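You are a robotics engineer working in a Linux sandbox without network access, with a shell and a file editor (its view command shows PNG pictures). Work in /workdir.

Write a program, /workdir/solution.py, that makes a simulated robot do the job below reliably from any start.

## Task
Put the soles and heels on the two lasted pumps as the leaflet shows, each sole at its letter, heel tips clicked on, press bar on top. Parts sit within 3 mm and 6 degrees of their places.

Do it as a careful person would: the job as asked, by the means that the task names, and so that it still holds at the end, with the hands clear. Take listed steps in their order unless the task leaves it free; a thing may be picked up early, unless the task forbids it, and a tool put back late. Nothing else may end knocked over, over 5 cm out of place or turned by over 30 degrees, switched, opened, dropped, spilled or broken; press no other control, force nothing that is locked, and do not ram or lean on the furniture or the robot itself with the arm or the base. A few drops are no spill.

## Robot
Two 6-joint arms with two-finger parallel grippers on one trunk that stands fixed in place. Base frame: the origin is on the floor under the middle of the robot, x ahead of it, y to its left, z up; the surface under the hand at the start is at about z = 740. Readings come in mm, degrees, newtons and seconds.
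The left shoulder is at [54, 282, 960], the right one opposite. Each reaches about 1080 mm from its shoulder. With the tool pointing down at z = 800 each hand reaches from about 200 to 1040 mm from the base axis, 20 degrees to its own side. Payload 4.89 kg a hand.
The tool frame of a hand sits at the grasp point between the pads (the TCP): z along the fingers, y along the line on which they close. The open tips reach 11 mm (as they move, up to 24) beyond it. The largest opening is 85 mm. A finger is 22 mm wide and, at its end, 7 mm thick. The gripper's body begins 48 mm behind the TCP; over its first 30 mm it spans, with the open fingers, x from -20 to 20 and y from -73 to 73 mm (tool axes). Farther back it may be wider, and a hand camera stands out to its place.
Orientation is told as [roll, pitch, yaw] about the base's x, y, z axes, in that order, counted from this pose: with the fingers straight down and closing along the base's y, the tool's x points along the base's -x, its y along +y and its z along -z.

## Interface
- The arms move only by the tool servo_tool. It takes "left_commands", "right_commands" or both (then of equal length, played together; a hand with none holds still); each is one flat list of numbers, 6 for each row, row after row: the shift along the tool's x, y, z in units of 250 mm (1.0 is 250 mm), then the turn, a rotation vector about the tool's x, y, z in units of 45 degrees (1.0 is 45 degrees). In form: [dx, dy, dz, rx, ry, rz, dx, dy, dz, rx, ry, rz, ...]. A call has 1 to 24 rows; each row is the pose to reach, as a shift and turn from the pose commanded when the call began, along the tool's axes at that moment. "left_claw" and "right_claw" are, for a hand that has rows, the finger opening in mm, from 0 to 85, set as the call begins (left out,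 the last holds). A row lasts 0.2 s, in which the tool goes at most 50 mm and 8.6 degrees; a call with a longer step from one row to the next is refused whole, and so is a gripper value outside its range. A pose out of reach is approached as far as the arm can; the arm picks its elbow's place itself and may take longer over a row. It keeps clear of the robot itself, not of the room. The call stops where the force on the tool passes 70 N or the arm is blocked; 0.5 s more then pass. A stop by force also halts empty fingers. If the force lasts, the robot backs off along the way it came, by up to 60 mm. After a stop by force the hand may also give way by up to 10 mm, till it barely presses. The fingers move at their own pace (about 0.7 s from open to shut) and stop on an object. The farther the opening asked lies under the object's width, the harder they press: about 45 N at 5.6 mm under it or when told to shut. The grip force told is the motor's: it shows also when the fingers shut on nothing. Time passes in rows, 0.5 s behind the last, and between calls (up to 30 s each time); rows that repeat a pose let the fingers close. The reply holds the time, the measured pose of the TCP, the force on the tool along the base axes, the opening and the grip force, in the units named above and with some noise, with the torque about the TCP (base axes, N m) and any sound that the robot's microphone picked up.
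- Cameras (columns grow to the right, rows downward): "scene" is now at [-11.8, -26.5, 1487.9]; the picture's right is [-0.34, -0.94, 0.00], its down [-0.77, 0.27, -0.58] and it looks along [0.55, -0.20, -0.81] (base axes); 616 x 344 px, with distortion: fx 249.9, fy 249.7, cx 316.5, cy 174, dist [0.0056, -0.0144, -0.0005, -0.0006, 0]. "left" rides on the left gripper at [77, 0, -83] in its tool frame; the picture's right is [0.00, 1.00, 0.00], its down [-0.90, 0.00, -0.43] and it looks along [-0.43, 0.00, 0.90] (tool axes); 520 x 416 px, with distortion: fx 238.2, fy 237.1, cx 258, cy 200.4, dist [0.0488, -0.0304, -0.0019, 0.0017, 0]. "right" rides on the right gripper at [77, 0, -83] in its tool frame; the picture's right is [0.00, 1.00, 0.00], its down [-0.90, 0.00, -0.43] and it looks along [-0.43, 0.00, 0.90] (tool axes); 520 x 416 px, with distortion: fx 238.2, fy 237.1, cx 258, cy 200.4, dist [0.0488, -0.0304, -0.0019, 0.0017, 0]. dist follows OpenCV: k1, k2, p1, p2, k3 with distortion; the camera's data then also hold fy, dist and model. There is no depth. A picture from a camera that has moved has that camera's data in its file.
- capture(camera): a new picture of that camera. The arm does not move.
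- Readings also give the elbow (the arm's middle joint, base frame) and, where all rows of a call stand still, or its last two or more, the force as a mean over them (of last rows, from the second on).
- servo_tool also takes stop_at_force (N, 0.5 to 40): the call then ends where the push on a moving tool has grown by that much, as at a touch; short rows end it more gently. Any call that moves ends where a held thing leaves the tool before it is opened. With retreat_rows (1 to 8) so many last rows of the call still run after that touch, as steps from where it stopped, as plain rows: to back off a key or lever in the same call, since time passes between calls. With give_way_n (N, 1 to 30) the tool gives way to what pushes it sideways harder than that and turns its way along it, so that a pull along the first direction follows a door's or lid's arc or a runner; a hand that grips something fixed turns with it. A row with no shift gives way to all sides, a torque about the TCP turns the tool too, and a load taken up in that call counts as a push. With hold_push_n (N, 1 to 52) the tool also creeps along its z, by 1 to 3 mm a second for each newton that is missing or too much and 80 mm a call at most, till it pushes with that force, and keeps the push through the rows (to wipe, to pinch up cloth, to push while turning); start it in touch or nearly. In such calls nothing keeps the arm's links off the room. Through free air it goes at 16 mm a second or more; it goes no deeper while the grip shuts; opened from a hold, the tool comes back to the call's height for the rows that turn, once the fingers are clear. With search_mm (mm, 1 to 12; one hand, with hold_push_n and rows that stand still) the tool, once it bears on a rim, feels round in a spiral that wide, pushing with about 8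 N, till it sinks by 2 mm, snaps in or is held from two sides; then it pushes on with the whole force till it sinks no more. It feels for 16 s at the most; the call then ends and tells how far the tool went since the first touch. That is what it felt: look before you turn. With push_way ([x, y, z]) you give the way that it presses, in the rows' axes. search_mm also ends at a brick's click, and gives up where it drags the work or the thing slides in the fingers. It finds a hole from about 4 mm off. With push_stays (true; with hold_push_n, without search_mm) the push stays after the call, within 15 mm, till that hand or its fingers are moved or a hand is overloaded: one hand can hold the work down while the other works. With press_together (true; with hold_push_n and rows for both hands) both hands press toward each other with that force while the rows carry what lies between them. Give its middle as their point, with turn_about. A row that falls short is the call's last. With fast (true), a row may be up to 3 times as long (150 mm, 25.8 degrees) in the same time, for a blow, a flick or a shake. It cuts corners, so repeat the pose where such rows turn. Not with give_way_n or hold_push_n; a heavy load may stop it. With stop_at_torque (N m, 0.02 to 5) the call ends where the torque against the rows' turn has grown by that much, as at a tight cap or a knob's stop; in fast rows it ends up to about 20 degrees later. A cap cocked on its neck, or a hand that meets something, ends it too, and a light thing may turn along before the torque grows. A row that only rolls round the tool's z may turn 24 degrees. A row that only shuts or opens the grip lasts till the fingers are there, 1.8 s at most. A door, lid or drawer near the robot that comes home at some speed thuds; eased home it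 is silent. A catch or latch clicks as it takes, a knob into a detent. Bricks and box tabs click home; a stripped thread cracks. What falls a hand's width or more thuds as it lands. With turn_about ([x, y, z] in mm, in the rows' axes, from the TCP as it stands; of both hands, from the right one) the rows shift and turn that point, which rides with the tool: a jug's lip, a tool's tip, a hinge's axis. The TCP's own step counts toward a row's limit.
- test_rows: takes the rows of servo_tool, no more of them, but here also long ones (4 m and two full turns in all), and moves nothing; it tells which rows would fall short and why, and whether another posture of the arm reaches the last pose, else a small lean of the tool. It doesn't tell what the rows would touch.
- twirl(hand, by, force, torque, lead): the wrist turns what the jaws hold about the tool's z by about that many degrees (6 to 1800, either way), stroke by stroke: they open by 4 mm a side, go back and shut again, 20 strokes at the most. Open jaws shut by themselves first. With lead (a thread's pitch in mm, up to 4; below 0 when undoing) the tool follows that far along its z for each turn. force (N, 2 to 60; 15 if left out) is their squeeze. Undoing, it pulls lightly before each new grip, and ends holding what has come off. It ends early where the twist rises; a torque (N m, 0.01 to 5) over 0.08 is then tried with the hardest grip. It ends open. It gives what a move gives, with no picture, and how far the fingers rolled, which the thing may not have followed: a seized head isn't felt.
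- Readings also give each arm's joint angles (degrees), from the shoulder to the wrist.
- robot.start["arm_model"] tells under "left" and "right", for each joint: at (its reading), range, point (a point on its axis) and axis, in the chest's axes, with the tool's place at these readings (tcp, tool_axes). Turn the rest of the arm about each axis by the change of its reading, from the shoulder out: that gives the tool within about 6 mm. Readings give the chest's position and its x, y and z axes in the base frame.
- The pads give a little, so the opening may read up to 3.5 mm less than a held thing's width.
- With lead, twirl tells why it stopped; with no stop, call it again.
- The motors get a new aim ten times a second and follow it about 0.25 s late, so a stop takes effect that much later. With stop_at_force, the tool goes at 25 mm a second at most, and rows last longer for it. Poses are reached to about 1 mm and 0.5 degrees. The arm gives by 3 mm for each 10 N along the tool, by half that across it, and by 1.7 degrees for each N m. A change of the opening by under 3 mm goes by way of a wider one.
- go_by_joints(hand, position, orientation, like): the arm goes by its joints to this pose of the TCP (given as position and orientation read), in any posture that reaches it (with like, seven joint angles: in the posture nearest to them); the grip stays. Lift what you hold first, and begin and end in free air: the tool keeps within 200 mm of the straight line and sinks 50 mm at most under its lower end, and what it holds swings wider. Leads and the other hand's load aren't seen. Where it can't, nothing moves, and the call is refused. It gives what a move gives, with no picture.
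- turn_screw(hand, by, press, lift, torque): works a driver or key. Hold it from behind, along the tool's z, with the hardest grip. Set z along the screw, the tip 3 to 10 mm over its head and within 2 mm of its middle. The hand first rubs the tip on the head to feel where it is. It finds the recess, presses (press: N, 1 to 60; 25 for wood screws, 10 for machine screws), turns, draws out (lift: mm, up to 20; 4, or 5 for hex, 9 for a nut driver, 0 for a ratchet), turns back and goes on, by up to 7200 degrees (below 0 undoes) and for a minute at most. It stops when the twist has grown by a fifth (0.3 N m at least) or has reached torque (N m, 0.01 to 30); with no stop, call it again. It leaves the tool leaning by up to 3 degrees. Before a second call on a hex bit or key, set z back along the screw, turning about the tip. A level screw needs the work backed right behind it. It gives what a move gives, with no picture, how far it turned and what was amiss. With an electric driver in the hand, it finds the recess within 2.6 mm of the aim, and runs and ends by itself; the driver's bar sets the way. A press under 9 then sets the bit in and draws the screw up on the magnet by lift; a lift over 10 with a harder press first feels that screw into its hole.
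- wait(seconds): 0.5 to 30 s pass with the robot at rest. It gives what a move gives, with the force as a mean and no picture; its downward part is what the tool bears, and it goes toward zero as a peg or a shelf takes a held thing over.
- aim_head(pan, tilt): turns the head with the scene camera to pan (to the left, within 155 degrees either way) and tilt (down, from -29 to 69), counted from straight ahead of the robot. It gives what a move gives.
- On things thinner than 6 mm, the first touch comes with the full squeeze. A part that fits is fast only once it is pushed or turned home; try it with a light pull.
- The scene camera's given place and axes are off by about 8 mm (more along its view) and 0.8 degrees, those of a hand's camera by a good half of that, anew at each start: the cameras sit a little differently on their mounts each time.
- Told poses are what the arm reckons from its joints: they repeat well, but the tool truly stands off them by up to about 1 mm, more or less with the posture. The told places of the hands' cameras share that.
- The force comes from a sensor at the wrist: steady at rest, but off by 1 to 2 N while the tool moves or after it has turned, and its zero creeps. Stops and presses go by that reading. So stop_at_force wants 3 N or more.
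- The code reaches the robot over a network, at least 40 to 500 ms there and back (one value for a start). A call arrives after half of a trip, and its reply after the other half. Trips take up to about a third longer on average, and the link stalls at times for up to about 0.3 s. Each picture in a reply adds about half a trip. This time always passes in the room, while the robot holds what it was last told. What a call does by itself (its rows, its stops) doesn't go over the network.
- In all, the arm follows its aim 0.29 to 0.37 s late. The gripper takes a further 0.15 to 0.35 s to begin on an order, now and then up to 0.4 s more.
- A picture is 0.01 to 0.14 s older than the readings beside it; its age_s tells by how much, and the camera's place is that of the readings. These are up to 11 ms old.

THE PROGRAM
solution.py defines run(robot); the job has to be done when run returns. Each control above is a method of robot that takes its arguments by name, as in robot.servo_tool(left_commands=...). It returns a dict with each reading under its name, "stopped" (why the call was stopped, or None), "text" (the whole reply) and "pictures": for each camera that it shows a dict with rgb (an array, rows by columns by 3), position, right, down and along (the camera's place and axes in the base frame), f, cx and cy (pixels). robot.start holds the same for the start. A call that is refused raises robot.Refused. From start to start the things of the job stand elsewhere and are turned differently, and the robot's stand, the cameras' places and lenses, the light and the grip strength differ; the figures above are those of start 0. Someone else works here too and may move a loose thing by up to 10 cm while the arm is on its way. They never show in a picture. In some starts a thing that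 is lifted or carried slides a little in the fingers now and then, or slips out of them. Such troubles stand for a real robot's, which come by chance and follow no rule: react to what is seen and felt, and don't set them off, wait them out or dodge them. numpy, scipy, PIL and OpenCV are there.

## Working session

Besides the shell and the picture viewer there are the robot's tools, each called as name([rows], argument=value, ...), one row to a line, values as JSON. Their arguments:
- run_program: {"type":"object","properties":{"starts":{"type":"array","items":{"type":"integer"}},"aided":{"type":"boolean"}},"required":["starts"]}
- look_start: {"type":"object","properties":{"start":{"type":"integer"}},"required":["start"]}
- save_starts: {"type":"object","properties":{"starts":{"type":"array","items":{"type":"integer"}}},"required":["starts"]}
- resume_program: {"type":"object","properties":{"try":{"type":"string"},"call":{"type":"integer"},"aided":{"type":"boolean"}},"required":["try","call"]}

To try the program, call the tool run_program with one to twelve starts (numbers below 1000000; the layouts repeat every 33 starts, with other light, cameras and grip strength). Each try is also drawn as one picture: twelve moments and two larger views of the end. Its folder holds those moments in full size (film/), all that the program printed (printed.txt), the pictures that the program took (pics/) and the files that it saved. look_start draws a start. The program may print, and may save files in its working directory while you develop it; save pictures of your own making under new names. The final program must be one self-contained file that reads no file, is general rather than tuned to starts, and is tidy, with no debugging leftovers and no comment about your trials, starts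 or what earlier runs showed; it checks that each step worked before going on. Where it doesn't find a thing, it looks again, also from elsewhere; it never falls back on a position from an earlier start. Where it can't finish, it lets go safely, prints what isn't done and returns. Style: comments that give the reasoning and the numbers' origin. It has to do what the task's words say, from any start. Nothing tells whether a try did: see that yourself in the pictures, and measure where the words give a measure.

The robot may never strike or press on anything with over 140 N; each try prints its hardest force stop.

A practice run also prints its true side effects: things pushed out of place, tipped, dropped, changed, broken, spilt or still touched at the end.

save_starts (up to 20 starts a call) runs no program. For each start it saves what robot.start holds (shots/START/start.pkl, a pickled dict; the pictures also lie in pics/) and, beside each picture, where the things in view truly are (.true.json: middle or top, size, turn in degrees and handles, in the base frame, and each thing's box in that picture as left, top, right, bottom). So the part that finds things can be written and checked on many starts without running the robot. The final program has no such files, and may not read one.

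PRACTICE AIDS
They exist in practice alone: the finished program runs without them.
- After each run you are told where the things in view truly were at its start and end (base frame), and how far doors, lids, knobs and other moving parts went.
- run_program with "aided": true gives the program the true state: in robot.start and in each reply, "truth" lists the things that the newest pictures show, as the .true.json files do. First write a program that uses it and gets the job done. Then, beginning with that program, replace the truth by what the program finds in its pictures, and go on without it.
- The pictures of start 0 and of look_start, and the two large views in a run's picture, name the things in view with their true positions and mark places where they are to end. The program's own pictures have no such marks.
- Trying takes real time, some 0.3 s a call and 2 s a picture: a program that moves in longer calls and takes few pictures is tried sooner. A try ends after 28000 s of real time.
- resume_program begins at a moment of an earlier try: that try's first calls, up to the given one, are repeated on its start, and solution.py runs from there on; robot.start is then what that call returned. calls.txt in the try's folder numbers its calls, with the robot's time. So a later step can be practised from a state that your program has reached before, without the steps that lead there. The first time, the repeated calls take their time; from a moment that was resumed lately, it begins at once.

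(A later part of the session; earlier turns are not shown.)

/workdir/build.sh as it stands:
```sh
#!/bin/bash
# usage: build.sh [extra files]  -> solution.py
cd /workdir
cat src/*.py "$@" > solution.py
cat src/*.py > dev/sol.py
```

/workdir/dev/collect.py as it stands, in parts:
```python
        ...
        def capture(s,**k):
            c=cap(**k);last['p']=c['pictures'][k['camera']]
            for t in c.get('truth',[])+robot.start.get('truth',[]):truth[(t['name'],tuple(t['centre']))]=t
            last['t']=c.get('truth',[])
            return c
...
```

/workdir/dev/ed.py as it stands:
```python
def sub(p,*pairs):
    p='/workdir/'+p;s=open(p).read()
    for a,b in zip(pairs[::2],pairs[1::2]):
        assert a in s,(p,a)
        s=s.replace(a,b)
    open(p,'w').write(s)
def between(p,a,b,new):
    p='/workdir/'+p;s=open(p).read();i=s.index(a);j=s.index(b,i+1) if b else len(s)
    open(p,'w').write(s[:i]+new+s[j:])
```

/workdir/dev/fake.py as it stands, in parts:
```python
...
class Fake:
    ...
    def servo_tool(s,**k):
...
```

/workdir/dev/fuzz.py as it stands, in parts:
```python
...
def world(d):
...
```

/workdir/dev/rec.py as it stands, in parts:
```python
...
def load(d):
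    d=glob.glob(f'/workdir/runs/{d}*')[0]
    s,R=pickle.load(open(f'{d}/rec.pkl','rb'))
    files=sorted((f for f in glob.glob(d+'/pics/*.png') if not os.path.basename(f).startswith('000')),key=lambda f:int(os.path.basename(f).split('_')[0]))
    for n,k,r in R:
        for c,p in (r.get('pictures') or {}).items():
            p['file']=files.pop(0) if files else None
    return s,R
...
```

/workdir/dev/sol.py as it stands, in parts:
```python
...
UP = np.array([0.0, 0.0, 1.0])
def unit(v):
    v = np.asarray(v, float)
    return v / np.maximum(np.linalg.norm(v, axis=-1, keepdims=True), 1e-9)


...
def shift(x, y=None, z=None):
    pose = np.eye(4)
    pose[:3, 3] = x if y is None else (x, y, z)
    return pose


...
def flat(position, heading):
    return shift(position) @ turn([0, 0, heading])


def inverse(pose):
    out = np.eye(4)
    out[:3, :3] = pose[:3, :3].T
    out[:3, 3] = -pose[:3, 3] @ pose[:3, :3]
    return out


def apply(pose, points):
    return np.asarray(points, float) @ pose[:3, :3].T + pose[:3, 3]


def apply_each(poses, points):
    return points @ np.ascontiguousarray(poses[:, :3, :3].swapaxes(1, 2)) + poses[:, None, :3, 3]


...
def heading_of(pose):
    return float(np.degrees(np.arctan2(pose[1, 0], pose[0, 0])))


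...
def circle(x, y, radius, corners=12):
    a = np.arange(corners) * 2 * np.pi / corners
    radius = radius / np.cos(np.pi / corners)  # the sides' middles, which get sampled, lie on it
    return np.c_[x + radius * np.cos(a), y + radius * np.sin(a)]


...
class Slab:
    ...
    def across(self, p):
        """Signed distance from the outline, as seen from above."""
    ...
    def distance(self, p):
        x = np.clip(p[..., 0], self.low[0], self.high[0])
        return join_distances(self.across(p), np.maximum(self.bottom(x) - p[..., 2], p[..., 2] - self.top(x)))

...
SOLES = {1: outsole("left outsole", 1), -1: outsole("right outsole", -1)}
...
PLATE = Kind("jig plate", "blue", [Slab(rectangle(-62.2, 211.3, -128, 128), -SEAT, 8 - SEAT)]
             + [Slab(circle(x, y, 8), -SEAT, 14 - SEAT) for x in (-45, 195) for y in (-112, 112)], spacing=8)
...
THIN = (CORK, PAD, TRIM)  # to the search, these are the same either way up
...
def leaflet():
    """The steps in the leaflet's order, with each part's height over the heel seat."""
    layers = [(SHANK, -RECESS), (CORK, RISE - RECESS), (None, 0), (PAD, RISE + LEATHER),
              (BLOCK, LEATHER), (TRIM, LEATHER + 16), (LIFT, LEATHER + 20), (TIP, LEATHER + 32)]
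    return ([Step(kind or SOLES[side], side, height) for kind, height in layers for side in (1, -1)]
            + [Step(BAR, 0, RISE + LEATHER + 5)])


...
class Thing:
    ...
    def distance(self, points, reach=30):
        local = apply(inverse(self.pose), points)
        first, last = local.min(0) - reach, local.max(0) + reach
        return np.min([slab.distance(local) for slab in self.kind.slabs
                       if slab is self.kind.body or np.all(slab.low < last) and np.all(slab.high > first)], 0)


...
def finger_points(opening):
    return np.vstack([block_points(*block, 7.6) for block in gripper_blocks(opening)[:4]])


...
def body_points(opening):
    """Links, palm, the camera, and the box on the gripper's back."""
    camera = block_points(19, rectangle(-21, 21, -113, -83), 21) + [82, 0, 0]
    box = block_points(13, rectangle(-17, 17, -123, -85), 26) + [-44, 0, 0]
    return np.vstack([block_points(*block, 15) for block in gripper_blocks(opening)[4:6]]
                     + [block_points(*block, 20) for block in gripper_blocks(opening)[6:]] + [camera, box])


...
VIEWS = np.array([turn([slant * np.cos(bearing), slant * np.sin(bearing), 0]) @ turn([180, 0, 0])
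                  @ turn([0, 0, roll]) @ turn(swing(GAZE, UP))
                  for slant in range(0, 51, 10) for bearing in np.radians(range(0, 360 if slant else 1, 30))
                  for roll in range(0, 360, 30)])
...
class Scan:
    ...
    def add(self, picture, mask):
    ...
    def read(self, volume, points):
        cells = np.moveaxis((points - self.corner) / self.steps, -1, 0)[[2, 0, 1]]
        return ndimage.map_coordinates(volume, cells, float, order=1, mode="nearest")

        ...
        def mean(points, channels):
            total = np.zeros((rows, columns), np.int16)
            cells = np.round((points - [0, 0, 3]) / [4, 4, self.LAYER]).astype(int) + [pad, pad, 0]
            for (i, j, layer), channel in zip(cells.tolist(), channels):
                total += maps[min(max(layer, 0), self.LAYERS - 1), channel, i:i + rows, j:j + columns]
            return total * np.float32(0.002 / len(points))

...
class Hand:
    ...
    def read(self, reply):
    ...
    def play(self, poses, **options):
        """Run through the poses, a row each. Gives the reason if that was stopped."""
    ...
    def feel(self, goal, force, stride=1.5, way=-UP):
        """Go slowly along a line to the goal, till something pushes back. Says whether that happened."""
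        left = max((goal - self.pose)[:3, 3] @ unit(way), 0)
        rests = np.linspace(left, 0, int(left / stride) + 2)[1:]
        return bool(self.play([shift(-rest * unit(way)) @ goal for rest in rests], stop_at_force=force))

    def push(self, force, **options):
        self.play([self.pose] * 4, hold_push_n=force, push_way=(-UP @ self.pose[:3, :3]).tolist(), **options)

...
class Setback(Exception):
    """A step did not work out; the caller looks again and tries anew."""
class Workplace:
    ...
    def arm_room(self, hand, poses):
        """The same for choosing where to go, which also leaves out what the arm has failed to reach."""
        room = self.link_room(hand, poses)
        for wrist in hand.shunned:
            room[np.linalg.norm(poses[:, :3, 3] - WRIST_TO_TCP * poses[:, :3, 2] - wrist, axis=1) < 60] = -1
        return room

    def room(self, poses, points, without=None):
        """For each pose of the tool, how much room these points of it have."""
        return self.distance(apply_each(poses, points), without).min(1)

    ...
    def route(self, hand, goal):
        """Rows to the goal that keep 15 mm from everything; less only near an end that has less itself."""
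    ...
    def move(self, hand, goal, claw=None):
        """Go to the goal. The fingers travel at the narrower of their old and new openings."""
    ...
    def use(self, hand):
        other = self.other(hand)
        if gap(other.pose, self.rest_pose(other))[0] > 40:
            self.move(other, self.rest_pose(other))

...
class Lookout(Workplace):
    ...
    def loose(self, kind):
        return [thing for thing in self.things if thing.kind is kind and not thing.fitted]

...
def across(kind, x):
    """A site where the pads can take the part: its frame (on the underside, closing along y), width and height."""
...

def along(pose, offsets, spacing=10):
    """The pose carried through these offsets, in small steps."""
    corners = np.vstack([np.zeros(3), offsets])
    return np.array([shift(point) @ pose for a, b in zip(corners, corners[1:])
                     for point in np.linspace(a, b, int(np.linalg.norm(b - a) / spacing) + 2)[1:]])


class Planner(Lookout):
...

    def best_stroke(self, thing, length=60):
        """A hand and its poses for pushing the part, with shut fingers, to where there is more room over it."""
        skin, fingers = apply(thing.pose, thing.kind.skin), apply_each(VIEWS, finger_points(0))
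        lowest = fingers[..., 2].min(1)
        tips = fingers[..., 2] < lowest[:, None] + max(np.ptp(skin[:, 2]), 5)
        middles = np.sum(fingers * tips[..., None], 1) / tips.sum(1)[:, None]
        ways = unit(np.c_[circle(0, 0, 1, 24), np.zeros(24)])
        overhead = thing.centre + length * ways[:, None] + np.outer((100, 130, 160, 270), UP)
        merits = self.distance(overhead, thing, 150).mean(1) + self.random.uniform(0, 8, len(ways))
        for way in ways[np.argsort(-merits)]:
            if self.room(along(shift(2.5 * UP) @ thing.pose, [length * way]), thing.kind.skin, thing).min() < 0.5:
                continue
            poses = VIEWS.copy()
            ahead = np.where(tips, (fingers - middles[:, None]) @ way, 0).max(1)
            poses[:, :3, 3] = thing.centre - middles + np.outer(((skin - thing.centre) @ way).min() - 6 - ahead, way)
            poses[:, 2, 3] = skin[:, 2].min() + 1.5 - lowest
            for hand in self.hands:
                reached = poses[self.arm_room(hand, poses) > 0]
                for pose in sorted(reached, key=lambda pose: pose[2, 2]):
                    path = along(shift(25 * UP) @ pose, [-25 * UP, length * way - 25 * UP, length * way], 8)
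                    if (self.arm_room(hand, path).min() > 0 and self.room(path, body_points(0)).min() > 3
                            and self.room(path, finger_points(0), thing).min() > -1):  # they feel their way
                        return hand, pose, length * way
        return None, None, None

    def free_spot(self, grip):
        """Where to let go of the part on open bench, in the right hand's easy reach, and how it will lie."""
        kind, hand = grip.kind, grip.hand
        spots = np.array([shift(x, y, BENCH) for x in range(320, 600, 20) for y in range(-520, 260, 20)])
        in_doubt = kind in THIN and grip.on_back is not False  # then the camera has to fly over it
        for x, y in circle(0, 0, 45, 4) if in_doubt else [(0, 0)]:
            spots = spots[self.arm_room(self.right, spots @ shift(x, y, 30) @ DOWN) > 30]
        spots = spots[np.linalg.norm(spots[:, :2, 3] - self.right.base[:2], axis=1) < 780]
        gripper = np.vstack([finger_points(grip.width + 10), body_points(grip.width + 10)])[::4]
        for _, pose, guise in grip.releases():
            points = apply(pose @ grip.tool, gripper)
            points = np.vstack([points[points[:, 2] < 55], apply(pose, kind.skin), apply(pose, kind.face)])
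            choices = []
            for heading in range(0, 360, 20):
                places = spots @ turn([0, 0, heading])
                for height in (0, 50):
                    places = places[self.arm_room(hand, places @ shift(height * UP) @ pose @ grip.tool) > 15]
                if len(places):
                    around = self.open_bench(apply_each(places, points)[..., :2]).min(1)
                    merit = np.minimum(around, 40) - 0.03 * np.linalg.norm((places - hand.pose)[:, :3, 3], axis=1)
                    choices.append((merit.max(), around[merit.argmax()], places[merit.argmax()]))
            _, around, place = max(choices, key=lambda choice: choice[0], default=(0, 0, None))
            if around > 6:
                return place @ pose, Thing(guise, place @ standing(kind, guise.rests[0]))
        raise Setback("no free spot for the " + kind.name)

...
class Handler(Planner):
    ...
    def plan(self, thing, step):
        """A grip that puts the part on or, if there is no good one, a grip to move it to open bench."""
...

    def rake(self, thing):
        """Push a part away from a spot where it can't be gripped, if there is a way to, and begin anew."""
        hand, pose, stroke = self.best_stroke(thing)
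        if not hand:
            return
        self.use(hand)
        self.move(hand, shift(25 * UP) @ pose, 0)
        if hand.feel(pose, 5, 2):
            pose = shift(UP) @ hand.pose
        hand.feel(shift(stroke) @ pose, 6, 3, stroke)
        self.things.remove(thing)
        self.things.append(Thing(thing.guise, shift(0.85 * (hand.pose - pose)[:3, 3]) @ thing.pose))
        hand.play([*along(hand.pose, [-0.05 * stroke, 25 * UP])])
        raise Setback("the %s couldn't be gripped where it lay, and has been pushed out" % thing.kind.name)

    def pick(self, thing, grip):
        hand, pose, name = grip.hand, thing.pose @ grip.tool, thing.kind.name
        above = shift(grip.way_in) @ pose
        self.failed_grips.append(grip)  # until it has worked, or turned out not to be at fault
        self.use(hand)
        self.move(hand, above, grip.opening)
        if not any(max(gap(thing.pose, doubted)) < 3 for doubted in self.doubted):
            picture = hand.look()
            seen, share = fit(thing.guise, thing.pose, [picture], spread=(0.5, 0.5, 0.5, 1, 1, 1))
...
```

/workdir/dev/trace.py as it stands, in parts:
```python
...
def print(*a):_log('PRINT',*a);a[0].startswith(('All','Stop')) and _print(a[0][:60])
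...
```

resume_program(try="032_start337", call=419, aided=true)

```text
start 337: the program ran to its end; ended at 1123 s after 56 calls; force stops 0; side effects: none; picture: runs/034_start337/film.png
truly, at the start (base frame, mm): steel shank middle [430.0, -35.0, 752.0], turned -141.0 degrees; cork filler middle [693.0, 19.0, 755.0], turned -90.0 degrees; left outsole middle [591.0, 17.0, 755.0], turned 26.0 degrees; grip pad middle [771.0, 19.0, 756.0], turned -90.0 degrees; heel block middle [458.0, 79.0, 752.0], turned 162.0 degrees; heel trim middle [601.0, 97.0, 756.0], turned -90.0 degrees; heel lift middle [898.0, -18.0, 746.0], turned -57.0 degrees; steel shank middle [404.0, -379.0, 752.0], turned 38.0 degrees; cork filler middle [688.0, -556.0, 755.0], turned -92.0 degrees; right outsole middle [598.0, -470.0, 774.0], turned -91.0 degrees; grip pad middle [766.0, -559.0, 756.0], turned -92.0 degrees; heel block middle [407.0, -598.0, 748.0], turned 16.0 degrees; heel trim middle [593.0, -631.0, 756.0], turned -92.0 degrees; heel lift middle [908.0, -565.0, 746.0], turned -162.0 degrees; press bar middle [481.0, -270.0, 758.0], turned -90.0 degrees; heel tip middle [769.0, 97.0, 758.0], turned -90.0 degrees
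truly, at the end (base frame, mm): steel shank middle [637.0, -214.0, 850.0], turned -90.0 degrees; cork filler middle [663.0, -178.0, 751.0], turned 173.0 degrees; left outsole middle [591.0, 17.0, 755.0], turned 26.0 degrees; grip pad middle [771.0, 19.0, 756.0], turned -90.0 degrees; heel block middle [458.0, 79.0, 752.0], turned 162.0 degrees; heel trim middle [601.0, 97.0, 756.0], turned -90.0 degrees; heel lift middle [898.0, -18.0, 746.0], turned -57.0 degrees; heel block middle [407.0, -598.0, 748.0], turned 16.0 degrees; heel trim middle [593.0, -631.0, 756.0], turned -92.0 degrees; press bar middle [481.0, -270.0, 758.0], turned -90.0 degrees; heel tip middle [769.0, 97.0, 758.0], turned -90.0 degrees; parts board middle [643.0, 15.0, 765.0], turned -90.0 degrees; leaflet middle [922.0, -270.0, 1013.0], turned -90.0 degrees; parts board middle [638.0, -551.0, 765.0], turned -92.0 degrees; cream jar lid middle [693.0, 250.0, 747.0], turned 90.0 degrees; suede block middle [603.0, 250.0, 753.0], turned -90.0 degrees
36 [661.3, -164.8, 775.8] [0.2, 0.4, 4.0] 38.9 8.8 None [([664.0, -165.0, 752.0], 164, 178)]
 up [661.0, -165.8, 777.7] [0.4, -0.3, -0.2] 35.6 0.0 stopped in row 3 (right hand): the held thing left the tool; the commanded pose is now the measured one [([662.0, -166.0, 751.0], 165, 180)]
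36 [659.8, -164.3, 774.5] [-0.9, 0.9, 13.3] 38.9 9.3 None [([662.0, -167.0, 751.0], 164, 180)]
 up [659.5, -165.5, 775.9] [-0.1, 0.0, 1.2] 37.0 2.8 None [([661.0, -169.0, 752.0], 166, 178)]
35 [661.0, -164.9, 774.6] [-2.9, 1.8, 13.4] 36.3 3.1 None [([663.0, -170.0, 751.0], 170, 180)]
 up [660.8, -166.9, 774.9] [0.0, -0.1, 0.0] 34.6 0.1 stopped in row 3 (right hand): the held thing left the tool; the commanded pose is now the measured one [([662.0, -174.0, 751.0], 172, 180)]
34 [661.3, -163.7, 774.7] [-2.6, 0.6, 18.2] 35.6 5.1 None [([663.0, -174.0, 751.0], 172, 180)]
 up [660.7, -164.8, 774.8] [0.5, -1.1, 0.0] 34.3 0.2 stopped in row 3 (right hand): the held thing left the tool; the commanded pose is now the measured one [([663.0, -174.0, 751.0], 172, 180)]
33 [660.3, -163.5, 775.3] [0.7, -0.4, 0.3] 32.3 2.8 stopped in row 1 (right hand): the held thing left the tool; the commanded pose is now the measured one [([662.0, -174.0, 751.0], 172, 180)]
 up [661.1, -163.4, 781.7] [-0.2, -0.8, -0.6] 33.3 0.1 None [([663.0, -174.0, 751.0], 172, 180)]
32 [661.0, -165.3, 775.0] [1.9, 0.3, 3.2] 33.3 1.8 None [([663.0, -175.0, 751.0], 172, 180)]
 up [660.7, -166.0, 780.2] [0.1, -0.7, -0.5] 32.0 0.0 None [([662.0, -176.0, 751.0], 172, 180)]
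32 [660.9, -164.8, 775.2] [-2.4, -0.8, 4.8] 32.0 5.4 None [([662.0, -176.0, 751.0], 172, 180)]
 up [660.6, -165.6, 777.0] [0.0, -0.5, -0.1] 29.7 0.1 stopped in row 3 (right hand): the held thing left the tool; the commanded pose is now the measured one [([662.0, -178.0, 751.0], 173, 180)]
```

```bash
cd /workdir && cat > solution.py <<'EOF'
import numpy as np
from scipy.spatial.transform import Rotation
def run(robot):
    def tr(r):
        return [(np.round(t['centre'],1).tolist(),round(t['yaw']),t.get('tilt')) for t in r.get('truth') or [] if t['name']=='cork filler'][:1]
    def st(tag,r):
        c=robot.capture(camera='right')
        print(tag,r['right_position'],r['right_wrist_force'],(r.get('stopped') or '')[:30],tr(c))
    R=Rotation.from_euler('xyz',robot.start['right_orientation'],degrees=True).as_matrix()@np.diag([-1,1,-1.])
    def go(v,n=3,**o):return robot.servo_tool(right_commands=[x for k in range(1,n+1) for x in [*(np.array(v)@R*k/n/250),0,0,0]],**o)
    go([0,0,12]);robot.servo_tool(right_commands=[0]*6,right_claw=0)
    for force,way in ((3,[0,10,0]),(8,[10,0,0]),(0,[0,10,0])):
        st('touch',go([0,0,-12],8,stop_at_force=4))
        st(force,go(way,8,**(dict(hold_push_n=force,push_way=(np.array([0,0,-1.])@R).tolist()) if force else {})))
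        go([0,0,8])
EOF
```

```text
(no output)
```

resume_program(try="032_start337", call=419, aided=true)

```text
start 337: the program ran to its end; ended at 1069 s after 17 calls; force stops 0; side effects: none; picture: runs/035_start337/film.png
truly, at the start (base frame, mm): steel shank middle [430.0, -35.0, 752.0], turned -141.0 degrees; cork filler middle [693.0, 19.0, 755.0], turned -90.0 degrees; left outsole middle [591.0, 17.0, 755.0], turned 26.0 degrees; grip pad middle [771.0, 19.0, 756.0], turned -90.0 degrees; heel block middle [458.0, 79.0, 752.0], turned 162.0 degrees; heel trim middle [601.0, 97.0, 756.0], turned -90.0 degrees; heel lift middle [898.0, -18.0, 746.0], turned -57.0 degrees; steel shank middle [404.0, -379.0, 752.0], turned 38.0 degrees; cork filler middle [688.0, -556.0, 755.0], turned -92.0 degrees; right outsole middle [598.0, -470.0, 774.0], turned -91.0 degrees; grip pad middle [766.0, -559.0, 756.0], turned -92.0 degrees; heel block middle [407.0, -598.0, 748.0], turned 16.0 degrees; heel trim middle [593.0, -631.0, 756.0], turned -92.0 degrees; heel lift middle [908.0, -565.0, 746.0], turned -162.0 degrees; press bar middle [481.0, -270.0, 758.0], turned -90.0 degrees; heel tip middle [769.0, 97.0, 758.0], turned -90.0 degrees
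truly, at the end (base frame, mm): steel shank middle [637.0, -214.0, 850.0], turned -90.0 degrees; cork filler middle [675.0, -154.0, 751.0], turned 162.0 degrees; left outsole middle [591.0, 17.0, 755.0], turned 26.0 degrees; grip pad middle [771.0, 19.0, 756.0], turned -90.0 degrees; heel block middle [458.0, 79.0, 752.0], turned 162.0 degrees; heel trim middle [601.0, 97.0, 756.0], turned -90.0 degrees; heel lift middle [898.0, -18.0, 746.0], turned -57.0 degrees; heel block middle [407.0, -598.0, 748.0], turned 16.0 degrees; heel trim middle [593.0, -631.0, 756.0], turned -92.0 degrees; press bar middle [481.0, -270.0, 758.0], turned -90.0 degrees; heel tip middle [769.0, 97.0, 758.0], turned -90.0 degrees; parts board middle [643.0, 15.0, 765.0], turned -90.0 degrees; leaflet middle [922.0, -270.0, 1013.0], turned -90.0 degrees; cream jar lid middle [693.0, 250.0, 747.0], turned 90.0 degrees; parts board middle [638.0, -551.0, 765.0], turned -92.0 degrees; suede block middle [603.0, 250.0, 753.0], turned -90.0 degrees
touch [661.1, -165.2, 778.1] [0.2, 0.3, 1.3] stopped in row 8 (right hand): [([665.0, -163.0, 751.0], 162, 180)]
3 [660.7, -155.7, 778.1] [0.0, -0.6, 1.6]  [([665.0, -154.0, 751.0], 162, 180)]
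touch [661.0, -155.7, 778.2] [0.4, -0.2, 1.7] stopped in row 8 (right hand): [([665.0, -154.0, 751.0], 162, 180)]
8 [670.8, -155.2, 777.8] [-2.8, 0.5, 6.6]  [([675.0, -154.0, 751.0], 162, 180)]
touch [670.9, -155.7, 778.2] [0.4, 0.0, 0.7] stopped in row 6 (right hand): [([675.0, -154.0, 751.0], 162, 180)]
0 [671.5, -145.7, 778.2] [0.0, -0.1, 0.2]  [([675.0, -154.0, 751.0], 162, 180)]
```

```bash
cd /workdir; ./build.sh; cp -r src dev/src_035; cat dev/fuzz.py dev/fake.py; sed -n '/^GAZE/,/^$/p' src/d_vision.py; for r in 021_start122 021_start128 022_start155 031_start327 031_start330; do echo $r; grep -B2 -A8 -m1 RAKE runs/$r/log.txt | grep -v play | cut -c1-150; done
```

```text
"""Displace parts of logged surveys at random and see whether the planner has an answer."""
import sys,re,glob;sys.path.insert(0,'dev')
from why import *
K={k.name:k for k in STOCK};W=state('022_start148',211)
def world(d):
    l=next(l for l in open(d+'/log.txt') if ' survey ' in l);W.things=[]
    for name,x,y,z,h,t in re.findall(r'([a-z]+ [a-z]+) [\d.]+\((\S+) (\S+) (\S+)\)h(\S+) t(\d+)',l):
        c=np.array([x,y,z],float)
        if name=='jig plate':W.jig_pose=shift(587.3,c[1],835);W.things.append(Thing(PLATE,W.jig_pose));continue
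        k=BOARDS[1 if c[1]>W.jig_pose[1,3] else -1] if name=='parts board' else K[name]
        h=float(h)%180-180*(float(h)%180>90) if name=='parts board' else float(h)
        P=flat([0,0,0],h)@turn([0,min(float(t),20)*(k.radius>60),0]);P[:3,3]=c-apply(P,k.centre);W.things.append(Thing(k,P))
    for h in W.hands:h.pose=W.rest_pose(h);h.grip=None;h.opening=85
def drop(k,xy,heading):
    P=flat([0,0,0],heading)@turn([0,20.5 if k is SHANK else 11 if k in SOLES.values() else 0,0])
    P[:3,3]=np.r_[xy-apply(P,k.centre)[:2],740-apply(P,k.skin)[:,2].min()];pts=np.vstack([k.skin,k.face,k.face-[0,0,1.5]])
    for z in(0,6,8):
        if W.distance(apply(shift(0,0,z+1.2)@P,pts)).min()>0:return shift(0,0,z)@P
@functools.lru_cache(None)
def cover(k):return np.vstack([slab.face_points(0.65, 0) for slab in k.slabs])
def tumble(k,xy,heading):
    """let it down onto whatever is there: lowest centre of mass by descent from level"""
    half=k.radius+15;g=np.mgrid[-half:half:1.5,-half:half:1.5].transpose(1,2,0)+xy;H=np.full(g.shape[:2],740.)
    for t in W.things:
        if t.fitted or np.any(t.low[:2]>xy+half) or np.any(t.high[:2]<xy-half):continue
        p=apply(t.pose,cover(t.kind));i=np.round((p[:,:2]-xy+half)/1.5).astype(int);ok=np.all((i>=0)&(i<len(H)),1)
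        np.maximum.at(H,(i[ok,0],i[ok,1]),p[ok,2])
    u=k.body.face_points(2.5,0);u[:,2]=k.body.bottom(u[:,0]);com=u.mean(0)+[0,0,1.5];u=np.vstack([u,k.body.edges(1.5)[1][:,0]])-com
    def at(a):
        R=turn([0,0,heading])@turn([a[0],a[1],0]);p=apply(R,u);i=np.clip(np.round((p[:,:2]+half)/1.5).astype(int),0,len(H)-1)
        z=(H[i[:,0],i[:,1]]-p[:,2]).max();return z,shift(*xy,z)@R@shift(-com)
    a=np.zeros(2)
    for s in(3,1,.3):
        for _ in range(40):
            b=min(a+circle(0,0,s,24),key=lambda b:at(b)[0])
            if at(b)[0]>=at(a)[0]:break
            a=b
    P=at(a)[1]
    if np.abs(a).max()<45 and W.distance(apply(shift(0,0,1.5)@P,k.skin)).min()>-1:return P
def cases(seed,n,mode):
    r=np.random.default_rng(seed);D=sorted(d[:-8] for d in glob.glob('runs/02[0-2]_*/log.txt'));done=0
    while done<n:
        d=D[r.integers(len(D))];world(d);steps=leaflet();i=r.integers(17)
        try:
          for s in steps[:i+1]:
            t=max(W.loose(s.kind),key=lambda t:s.side*t.centre[1]);W.things.remove(t)
            if s is not steps[i]:x=Thing(s.kind,W.jig_pose@s.places[0]);x.fitted=True;W.things.append(x)
        except ValueError:continue
        a=r.uniform(0,6.28);way=np.r_[np.cos(a),np.sin(a)];goal=apply(W.jig_pose@s.places[0],s.kind.centre)
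        xy=t.centre[:2]+way*r.uniform(10,100) if mode!='fallen' else (t.centre+(goal-t.centre)*r.uniform(0,1))[:2]+way*r.uniform(0,50)
        P=(drop if mode=='moved' else tumble)(s.kind,xy,heading_of(t.pose)+r.uniform(-40,40))
        if P is None or xy[0]<230:continue
        t=Thing(s.kind,P);W.things.append(t);done+=1
        yield d,s,t
def answer(t,s):
    g=W.plan(t,s)
    if g:
        try:W.route(g.hand,shift(g.way_in)@t.pose@g.tool);return 'direct' if g.goal is not None else 'move'
        except Setback:return 'NOROUTE'
    b=W.hindrance(t)
    if b:W.things.remove(b);return 'b-'+answer(t,s)
    return 'rake' if W.best_stroke(t)[0] else 'NONE'
if __name__=='__main__':
    C=collections.Counter();bad=[]
    for d,s,t in cases(int(sys.argv[1]),int(sys.argv[2]),sys.argv[3]):
        a=answer(t,s);C[a]+=1
        if a[-1].isupper() or 'rake' in a:
            bad.append((a,s.name,W.jig_pose,[(x.kind.name,x.kind is BOARDS[1],x.pose,x.fitted) for x in W.things]))
            print(a,d[-3:],s.name,(t.centre-W.jig_pose[:3,3]).round(),round(heading_of(t.pose)),flush=True)
    print(C);pickle.dump(bad,open(f'dev/bad_{sys.argv[3]}.pkl','wb'))
# kinematic stand-in for the robot, to catch slips in the code
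from sol import *
import pickle
class Fake:
    class Refused(Exception):pass
    def __init__(s,start):
        s.start=start;s.state=dict(start);s.T={};s.n=0
        for n in('left','right'):
            T=shift(start[n+'_position']);T[:3,:3]=Rotation.from_euler('xyz',start[n+'_orientation'],degrees=True).as_matrix()@DOWN[:3,:3];s.T[n]=T
    def servo_tool(s,**k):
        for n in s.T:
            if n+'_commands' in k:
                r=np.reshape(k[n+'_commands'],(-1,6));prev=np.eye(4);assert len(r)<=24
                for x in r:
                    M=shift(x[:3]*250)@turn(x[3:]*45);g=gap(prev,M);assert g[0]<=50 and g[1]<=8.6,g;prev=M
                s.T[n]=s.T[n]@M;s.state['t']+=0.5+0.2*len(r)
                s.state[n+'_position']=s.T[n][:3,3].tolist();s.state[n+'_orientation']=Rotation.from_matrix(s.T[n][:3,:3]@DOWN[:3,:3]).as_euler('xyz',degrees=True).tolist()
                if n+'_claw' in k:s.state[n+'_grip_width']=k[n+'_claw']
        return dict(s.state)
    def capture(s,camera):
        p=dict(s.start['pictures'][camera])
        if camera!='scene':
            C=s.T[camera]@MOUNT;p.update(position=C[:3,3],right=C[:3,0],down=C[:3,1],along=C[:3,2])
        return dict(pictures={camera:p},truth=[])
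GAZE = unit([-0.25, 0, 1])
VIEWS = np.array([turn([slant * np.cos(bearing), slant * np.sin(bearing), 0]) @ turn([180, 0, 0])
                  @ turn([0, 0, roll]) @ turn(swing(GAZE, UP))
                  for slant in range(0, 51, 10) for bearing in np.radians(range(0, 360 if slant else 1, 30))
                  for roll in range(0, 360, 30)])
# Brightness and two colour differences. Shadows change mostly the first, so colour counts for more.
OPPONENT = np.float32([[0.3, 0.55, 0.15], [1, -1, 0], [0.45, 0.45, -0.9]])
# Colours as measured against the bench's green, which takes out light and colour cast:
# log(red / green), log(blue / green), their scatter, and the range of log(brightness).
COLOURS = {"green": (0, 0, 0.05, 0.06, -2, 1), "steel": (0.19, 0.13, 0.06, 0.06, -0.45, 2),
           "black": (0.22, 0.12, 0.06, 0.07, -2, -0.6), "cork": (0.52, -0.35, 0.04, 0.05, -0.7, 0.4),
           "leather": (0.44, -0.25, 0.05, 0.05, -0.5, 2), "board": (0.4, -0.23, 0.08, 0.08, -0.9, 2),
           "maroon": (1.1, 0.37, 0.3, 0.15, -2.5, -0.3), "brass": (0.39, -0.62, 0.07, 0.17, -0.9, 2),
           "pine": (0.29, -0.08, 0.06, 0.07, -0.6, 2), "yellow": (0.42, -0.6, 0.08, 0.22, -0.7, 2)}
# Edge samples of a shape, where a picture shows them, and how much each of them tells.
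Edges = collections.namedtuple("Edges", "points pixels normal outward trust clear")
# The fine pattern on a face, and how well the views of it agree.
Grain = collections.namedtuple("Grain", "pattern agreement")

021_start122
92 STEP steel shank on pump R 40
97  close r steel shank 0.95(749 -312 752)h3 t22 true(-0.5 0.6 -0.3)y-0 t21
97  RAKE
103 PRINT steel shank on pump R: there was no room to grip the steel shank; it has been pushed out
109  close r steel shank 0.93(799 -309 753)h6 t22 true(-0.7 -0.1 -1.2)y0 t21
109  pick r c12.9 tip(-0.9 -1.9 3.1) z(0.77 0.14 -0.63) x(-0.6 0.2 -0.7) w14/24 drop None out(47 -113 18)
021_start128
152  close l steel shank 0.93(637 -226 849)h0 t0 true(0.0 0.0 0.7)y-0 t0
158  close r steel shank 0.77(637 -226 849)h0 t0 true(0.4 -0.3 1.4)y-0 t0
158  RAKE
158 PRINT steel shank on pump R: the fingers can't get at the steel shank
162  close r steel shank 0.79(638 -226 849)h0 t1 true(-0.5 -0.3 0.8)y-0 t0
162  RAKE
162 PRINT steel shank on pump R: the fingers can't get at the steel shank
166  close r steel shank 0.89(637 -226 850)h0 t1 true(0.4 -0.5 -0.4)y-0 t0
166  RAKE
166 PRINT steel shank on pump R: the fingers can't get at the steel shank
170  close r steel shank 0.88(637 -226 851)h0 t0 true(-0.3 -0.2 -0.8)y-0 t0
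022_start155
90 STEP steel shank on pump R 38
95  close r steel shank 0.89(749 -311 753)h3 t21 true(-0.0 -0.1 -0.8)y0 t21
95  RAKE
101 PRINT steel shank on pump R: there was no room to grip the steel shank; it has been pushed out
106  close r steel shank 0.96(798 -309 751)h7 t21 true(-0.4 -0.4 0.9)y0 t21
106  pick r c13.2 tip(-0.9 -1.9 3.1) z(0.77 0.14 -0.63) x(-0.6 0.2 -0.7) w14/24 drop None out(47 -113 18)
031_start327
420  VERDICT True cork filler 0.95(362 60 741)h-0 t0
426  close l cork filler 0.95(362 60 740)h-0 t2 true(0.2 -0.0 1.2)y-180 t180
426  RAKE
426 PRINT cork filler on pump L: the fingers can't get at the cork filler
432  close r cork filler 0.98(362 60 742)h-0 t0 true(0.4 -0.3 -0.8)y-180 t180
446  FACE cork filler now 0.95 ref 0.95 direct 0.10 right H115 true(0.5 -0.3 -0.5)y-180 t180
446  VERDICT True cork filler 0.98(362 60 742)h-0 t0
451  close l cork filler 0.96(361 60 740)h-0 t1 true(0.9 0.0 0.7)y-180 t180
451  pick r c36.0 tip(-0.0 3.0 0.6) z(0.00 0.00 -1.00) x(-0.4 -0.9 0.0) w50/66 drop None out(0 0 8)
031_start330
421  FACE cork filler now 0.98 ref 0.97 direct 0.10 right H113 true(0.1 -0.2 -0.6)y-180 t180
421  VERDICT True cork filler 0.97(361 0 741)h-0 t0
421  RAKE
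426 PRINT cork filler on pump L: the cork filler couldn't be gripped where it lay, and has been pushed out
431  close r cork filler 0.96(391 31 742)h0 t0 true(0.2 0.2 -0.7)y180 t180
431 PRINT cork filler on pump L: it may lie the wrong way up, but turning it hasn't helped
431  pick r c5.8 tip(0.0 0.0 -0.3) z(0.00 0.00 -1.00) x(-0.0 -1.0 0.0) w46/62 drop 3.0 out(0 0 8)
```

```bash
cd /workdir && cat dev/ed.py dev/why.py | head -60; python - <<'EOF'
import pickle,glob,numpy as np
# true heights of flat parts that lay on the plate
for d in sorted(glob.glob('/workdir/runs/03[12]_*')):
    try:s,rec=pickle.load(open(d+'/rec.pkl','rb'))
    except Exception:continue
    import re
    J=np.array([float(x) for x in re.search(r'jig \((\S+) (\S+) (\S+)\)',open(d+'/log.txt').read()).groups()]);seen=set()
    for n,k,r in rec:
        for t in r.get('truth') or []:
            c=np.array(t['centre'])-J
            if -50<c[0]<200 and abs(c[1])<120 and c[2]<-60 and t['name'].split()[0] in('cork','grip','heel'):
                key=(t['name'],tuple(np.round(c[:2]/30)*30),t['centre'][2],t.get('tilt'))
                if key not in seen and t.get('tilt') in(0,180):seen.add(key);print(d[-12:],key)
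EOF
```

```text
def sub(p,*pairs):
    p='/workdir/'+p;s=open(p).read()
    for a,b in zip(pairs[::2],pairs[1::2]):
        assert a in s,(p,a)
        s=s.replace(a,b)
    open(p,'w').write(s)
def between(p,a,b,new):
    p='/workdir/'+p;s=open(p).read();i=s.index(a);j=s.index(b,i+1) if b else len(s)
    open(p,'w').write(s[:i]+new+s[j:])
"""why(W, thing): per-filter survival of the move-only grips"""
import sys;sys.path.insert(0,'dev')
from state import *
import sol,time
from sol import *
np.set_printoptions(precision=1,suppress=True,linewidth=170)
def why(W,t,top=6):
    grips=possible_grips(t,True,(0,0,0));ways=W.ways_out(t)
    print(t.kind.name,t.centre,'grips',len(grips),'ways',len(ways),[(round(c,1),w[1]) for c,w in ways[:3]])
    poses=t.pose@np.array([g.tool for g in grips])
    body=np.array([W.room(p[None],body_points(g.width)[::3],t)[0] for p,g in zip(poses,grips)])
    fing=np.array([W.room(p[None],finger_points(g.width+6),t)[0] for p,g in zip(poses,grips)])
    for h in W.hands:
        arm=W.arm_room(h,poses)
        ok=(arm>0)&(body>3)&(fing>0.3)
        print(h.name,'arm',(arm>0).sum(),'body',(body>3).sum(),'fing',(fing>.3).sum(),'b&f',((body>3)&(fing>.3)).sum(),'all',ok.sum())
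        sc=np.minimum(np.minimum(arm/3,body-3),(fing-.3)*2)
        for i in np.argsort(-sc)[:top]:
            g=copy.copy(grips[i]);g.hand=h
            balls,roll,lee=h.posture(poses[i]);b=W.distance(balls,reach=90)-h.BALL_RADII-10
            print('  c%.1f w%.0f bite%.1f'%(g.cost,g.width,g.bite),'z',poses[i][:3,2]*10,'y',poses[i][:3,1]*10,'arm %.0f body %.1f fing %.1f'%(arm[i],body[i],fing[i]),'lee %.0f'%lee,b.round(),'pick %.1f'%W.check_pick(g,t,ways,1) if ways else '')
if __name__=='__main__':
    W=state('022_start137',462);print([(t.kind.name,t.low,t.high) for t in W.things if t.kind.name=='clutter' and t.centre[1]<-400]);why(W,W.loose(TRIM)[0])
    W=state('022_start148',211);print([(t.kind.name,t.low,t.high) for t in W.things if t.kind.name=='clutter' and abs(t.centre[1]+150)<150]);why(W,W.loose(SOLES[1])[0])
031_start328 ('cork filler', (np.float64(60.0), np.float64(-0.0)), 751.0, 180)
032_start337 ('cork filler', (np.float64(90.0), np.float64(120.0)), 751.0, 180)
032_start337 ('cork filler', (np.float64(60.0), np.float64(90.0)), 751.0, 180)
032_start337 ('cork filler', (np.float64(30.0), np.float64(90.0)), 751.0, 180)
```

```bash
cd /workdir && cp dev/sol.py dev/sol_old.py && python - <<'EOF'
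import sys;sys.path.insert(0,'dev')
from ed import *
between('src/i_grip.py','    def best_stroke(','    def free_spot(','''    def best_stroke(self, thing, length=60):
        """How shut fingers can slide the part to where there is more room over it.

        Gives the hand, its pose at the part, the stroke, and whether the fingertips stand on the part.
        """
        ways = unit(np.c_[circle(0, 0, 1, 24), np.zeros(24)])
        overhead = thing.centre + length * ways[:, None] + np.outer((100, 130, 160, 270), UP)
        merits = self.distance(overhead, thing, 150).mean(1) + self.random.uniform(0, 8, len(ways))
        for way in ways[np.argsort(-merits)]:
            if self.room(along(shift(2.5 * UP) @ thing.pose, [length * way]), thing.kind.skin, thing).min() < 0.5:
                continue
            for (poses, on_top), hand in itertools.product(stroke_poses(thing, way), self.hands):
                poses = poses[self.arm_room(hand, poses) > 0]
                for pose in sorted(poses[self.room(poses, body_points(0)[::3]) > 3], key=lambda pose: pose[2, 2]):
                    path = along(shift(15 * UP) @ pose, [-15 * UP, length * way - 15 * UP, length * way], 8)
                    if (self.arm_room(hand, path).min() > 0 and self.room(path, body_points(0)).min() > 3
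                            and self.room(path, finger_points(0), thing).min() > -1):  # they feel their way
                        return hand, pose, length * way, on_top
        return None, None, None, None

''')
sub('src/i_grip.py','''def along(pose''','''def stroke_poses(thing, way):
    """Poses of shut fingers behind the part, to push it; then poses on top of it, to draw it along.

    The rubber tips hold better on a part than that does on the bench or the plate.
    """
    skin, fingers = apply(thing.pose, thing.kind.skin), apply_each(VIEWS, finger_points(0))
    lowest = fingers[np.arange(len(VIEWS)), fingers[..., 2].argmin(1)]
    tips = fingers[..., 2] < lowest[:, 2:] + max(np.ptp(skin[:, 2]), 5)
    middles = np.sum(fingers * tips[..., None], 1) / tips.sum(1)[:, None]
    ahead = np.where(tips, (fingers - middles[:, None]) @ way, 0).max(1)
    behind = thing.centre - middles + np.outer(((skin - thing.centre) @ way).min() - 6 - ahead, way)
    behind[:, 2] = skin[:, 2].min() + 1.5 - lowest[:, 2]
    face = apply(thing.pose, thing.guise.face)
    spots = [face[np.linalg.norm(face - thing.centre - lead * way, axis=1).argmin()] for lead in (10, 200)]
    for positions in (behind, *(spot - lowest for spot in spots)):
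        poses = VIEWS.copy()
        poses[:, :3, 3] = positions
        yield poses, positions is not behind


def along(pose''')
between('src/j_handle.py','    def rake(','    def pick(','''    def rake(self, thing):
        """Slide a part away from a spot where it can't be gripped, if there is a way to, and begin anew."""
        hand, pose, stroke, on_top = self.best_stroke(thing)
        if not hand:
            return
        self.use(hand)
        self.move(hand, shift(15 * UP) @ pose, 0)
        if hand.feel(shift(-4 * on_top * UP) @ pose, 5, 2):
            if on_top:
                hand.push(6)
            pose = hand.pose if on_top else shift(UP) @ hand.pose
        hand.feel(shift(stroke) @ pose, 6 + 3 * on_top, 3, stroke)
        self.things.remove(thing)
        self.things.append(Thing(thing.guise, shift(0.85 * (hand.pose - pose)[:3, 3]) @ thing.pose))
        hand.play([*along(hand.pose, [-0.05 * stroke, 15 * UP])])
        raise Setback("the %s couldn't be gripped where it lay, and has been slid out" % thing.kind.name)

''')
EOF
./build.sh
cat > dev/fz2.py <<'EOF'
"""Parts lying on the plate: can they be got out?"""
import sys;sys.path.insert(0,'dev')
if len(sys.argv)>3:import sol_old;sys.modules['sol']=sol_old
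from fuzz import *
r=np.random.default_rng(int(sys.argv[1]));D=sorted(d[:-8] for d in glob.glob('runs/02[0-2]_*/log.txt'));done=0;C=collections.Counter()
while done<int(sys.argv[2]):
    d=D[r.integers(len(D))];world(d);steps=leaflet();i=r.integers(16)
    try:
      for s in steps[:i+1]:
        t=max(W.loose(s.kind),key=lambda t:s.side*t.centre[1]);W.things.remove(t)
        if s is not steps[i]:x=Thing(s.kind,W.jig_pose@s.places[0]);x.fitted=True;W.things.append(x)
    except ValueError:continue
    if s.kind in SOLES.values():continue
    xy=W.jig_pose[:2,3]+[r.uniform(-50,200),r.uniform(-115,115)];k=s.kind
    P=flat([0,0,0],r.uniform(0,360))@k.rests[0];P[:3,3]=np.r_[xy-apply(P,k.centre)[:2],750-apply(P,k.skin)[:,2].min()]
    if W.distance(apply(P,np.vstack([k.skin,k.face]))).min()<0:continue
    t=Thing(k,P);W.things.append(t);done+=1;story='';t0=time.time();first=(t.centre-W.jig_pose[:3,3]).round()[:2]
    for _ in range(5):
        g=W.plan(t,s)
        if g:
            try:W.route(g.hand,shift(g.way_in)@t.pose@g.tool);story+=' grip'+(' RISKY' if k in THIN and abs(g.tool[2,2])<.93 and .1<abs(g.tool[0,1])<.97 else '')
            except Setback:story+=' NOROUTE'
            break
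        h,p,st,*top=W.best_stroke(t)
        if not h:story+=' NONE';break
        h.opening=0
        try:W.route(h,shift((15 if top else 25)*UP)@p)
        except Setback:story+=' NOROUTE'
        h.opening=85
        story+=' drag' if top and top[0] else ' push'
        W.things.remove(t);P=shift(.9*st)@t.pose
        if PLATE.body.across(apply(inverse(W.jig_pose)@P,k.skin)).min()>0 and W.distance(apply(shift(0,0,-9)@P,k.skin)).min()>0:P=shift(0,0,-10)@P
        t=Thing(k,P);W.things.append(t)
    C[story]+=1
    if story!=' grip':print(k.name,first,round(heading_of(t.pose)),story,(t.centre-W.jig_pose[:3,3]).round()[:2],'%.0fs'%(time.time()-t0),flush=True)
print(C)
EOF
export OMP_NUM_THREADS=1; (timeout 560 python dev/fz2.py 1 40 old > /tmp/a.txt 2>&1 &) ; timeout 560 python dev/fz2.py 1 40 > /tmp/b.txt 2>&1; sleep 5; echo OLD; tail -30 /tmp/a.txt; echo NEW; tail -30 /tmp/b.txt
```

```text
OLD
grip pad [157. -21.] -162  NONE [157. -21.] 13s
steel shank [138.   9.] 119  NONE [138.   9.] 7s
grip pad [-16. -22.] 73  push grip [30.  5.] 20s
heel tip [131.   9.] 100  NONE [131.   9.] 14s
cork filler [192.   4.] 42  NONE [192.   4.] 10s
heel block [144.  26.] -30  NONE [144.  26.] 13s
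heel lift [ 98. -55.] -58  NONE [ 98. -55.] 16s
heel block [78. 58.] 53  NONE [78. 58.] 19s
heel lift [121.  66.] 69  NONE [121.  66.] 15s
heel lift [169.  -6.] 99  NONE [169.  -6.] 13s
grip pad [174. -18.] -148  NONE [174. -18.] 13s
steel shank [108. -28.] -99  NONE [108. -28.] 9s
heel trim [58. 84.] -132  NONE [58. 84.] 24s
heel lift [35. 10.] 71  NONE [35. 10.] 18s
heel trim [64. 20.] -58  NONE [64. 20.] 16s
heel trim [ 41. -12.] 132  NONE [ 41. -12.] 16s
cork filler [191. -23.] 106  NONE [191. -23.] 10s
cork filler [160. -25.] -9  NONE [160. -25.] 12s
heel trim [123.   5.] 111  NONE [123.   5.] 15s
heel lift [108. -32.] -86  NONE [108. -32.] 16s
steel shank [ 62. -29.] 172  NONE [ 62. -29.] 11s
cork filler [ 6. 14.] 140  NONE [ 6. 14.] 14s
heel lift [101.  83.] -96  NONE [101.  83.] 26s
steel shank [191.   9.] -81  NONE [191.   9.] 10s
heel trim [ 93. -79.] -17  NONE [ 93. -79.] 15s
cork filler [ 78. -82.] -102  NONE [ 78. -82.] 16s
heel lift [118.  79.] -22  NONE [118.  79.] 17s
steel shank [57. 43.] 56  NONE [57. 43.] 8s
Counter({' NONE': 27, ' grip': 12, ' push grip': 1})
NEW
grip pad [157. -21.] -162  NONE [157. -21.] 13s
steel shank [138.   9.] 119  NONE [138.   9.] 7s
grip pad [-16. -22.] 73  drag grip [-69.  -8.] 17s
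heel tip [131.   9.] 100  NONE [131.   9.] 14s
cork filler [192.   4.] 42  NONE [192.   4.] 10s
heel block [144.  26.] -30  NONE [144.  26.] 14s
heel lift [ 98. -55.] -58  drag grip [ 60. -93.] 16s
heel block [78. 58.] 53  drag grip [ 64. 110.] 17s
heel lift [121.  66.] 69  drag grip [ 83. 104.] 16s
heel lift [169.  -6.] 99  NONE [169.  -6.] 14s
grip pad [174. -18.] -148  NONE [174. -18.] 13s
steel shank [108. -28.] -99  drag drag grip [  94. -134.] 60s
heel trim [58. 84.] -132  drag grip [ 58. 138.] 17s
heel lift [35. 10.] 71  drag grip [-17.  -4.] 18s
heel trim [64. 20.] -58  NONE [64. 20.] 15s
heel trim [ 41. -12.] 132  NONE [ 41. -12.] 16s
cork filler [191. -23.] 106  NONE [191. -23.] 10s
cork filler [160. -25.] -9  NONE [160. -25.] 11s
heel trim [123.   5.] 111  NONE [123.   5.] 14s
heel lift [108. -32.] -86  NONE [108. -32.] 16s
steel shank [ 62. -29.] 172  drag grip [15. -2.] 10s
cork filler [ 6. 14.] 140  drag grip [-48.  14.] 13s
heel lift [101.  83.] -96  drag grip [ 55. 110.] 20s
steel shank [191.   9.] -81  NONE [191.   9.] 11s
heel trim [ 93. -79.] -17  drag grip [  66. -125.] 17s
cork filler [ 78. -82.] -102  drag drag grip RISKY [  64. -188.] 31s
heel lift [118.  79.] -22  drag grip [ 71. 106.] 17s
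steel shank [57. 43.] 56  drag drag drag grip [102.  84.] 34s
Counter({' NONE': 14, ' grip': 12, ' drag grip': 11, ' drag drag grip': 1, ' drag drag grip RISKY': 1, ' drag drag drag grip': 1})
```

```bash
cd /workdir && export OMP_NUM_THREADS=1; sed 's/h,p,st,\*top=W.best_stroke(t)/h,p,st,*top=W.best_stroke(t)\n        if not h:h,p,st,*top=W.best_stroke(t,25);story+=" s"/' dev/fz2.py > dev/fz3.py; (timeout 570 python dev/fz3.py 2 36 > /tmp/a.txt 2>&1 &) ; timeout 570 python dev/fz3.py 1 36 > /tmp/b.txt 2>&1; sleep 3; grep -h ' s \|Coun\|RISK\|NOROUTE' /tmp/a.txt /tmp/b.txt
```

```text
cork filler [-36. -52.] -123  grip RISKY [-36. -52.] 3s
grip pad [108. 108.] -114  grip RISKY [108. 108.] 3s
grip pad [123. -90.] 38  grip RISKY [123. -90.] 2s
heel trim [52.  4.] -146  s NONE [52.  4.] 18s
heel lift [75. 44.] 122  s NONE [75. 44.] 22s
heel trim [64. 91.] -59  grip RISKY [64. 91.] 15s
grip pad [72. 28.] -179  s NONE [72. 28.] 17s
heel lift [94. 27.] -178  s drag s drag s drag grip [72. 10.] 62s
heel block [ 46. -12.] -70  s drag grip [66. -1.] 25s
heel tip [90. 49.] 69  s NONE [90. 49.] 24s
heel tip [118. -68.] 93  NOROUTE drag grip [ 71. -95.] 31s
heel trim [-28.  -7.] -148  grip RISKY [-28.  -7.] 5s
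cork filler [79. 41.] 178  s NONE [79. 41.] 13s
cork filler [58. 22.] -4  s NONE [58. 22.] 14s
heel tip [197. -59.] -144  s NONE [197. -59.] 16s
heel trim [183. -34.] -128  s NONE [183. -34.] 14s
cork filler [185.  27.] 57  s NONE [185.  27.] 11s
heel trim [-35. -48.] 116  grip RISKY [-35. -48.] 2s
grip pad [157. -21.] -162  s NONE [157. -21.] 15s
steel shank [138.   9.] 119  s NONE [138.   9.] 8s
heel tip [131.   9.] 100  s NONE [131.   9.] 17s
cork filler [192.   4.] 42  s NONE [192.   4.] 12s
heel block [144.  26.] -30  s NONE [144.  26.] 16s
heel lift [169.  -6.] 99  s NONE [169.  -6.] 17s
grip pad [174. -18.] -148  s NONE [174. -18.] 15s
heel trim [64. 20.] -58  s NONE [64. 20.] 17s
heel trim [ 41. -12.] 132  s NONE [ 41. -12.] 16s
cork filler [191. -23.] 106  s NONE [191. -23.] 12s
cork filler [160. -25.] -9  s NONE [160. -25.] 13s
heel trim [123.   5.] 111  s NONE [123.   5.] 16s
heel lift [108. -32.] -86  s NONE [108. -32.] 18s
steel shank [191.   9.] -81  s NONE [191.   9.] 11s
cork filler [ 78. -82.] -102  drag drag grip RISKY [  51. -183.] 29s
Counter({' s NONE': 14, ' grip': 11, ' drag grip': 9, ' drag drag grip': 1, ' drag drag grip RISKY': 1})
```

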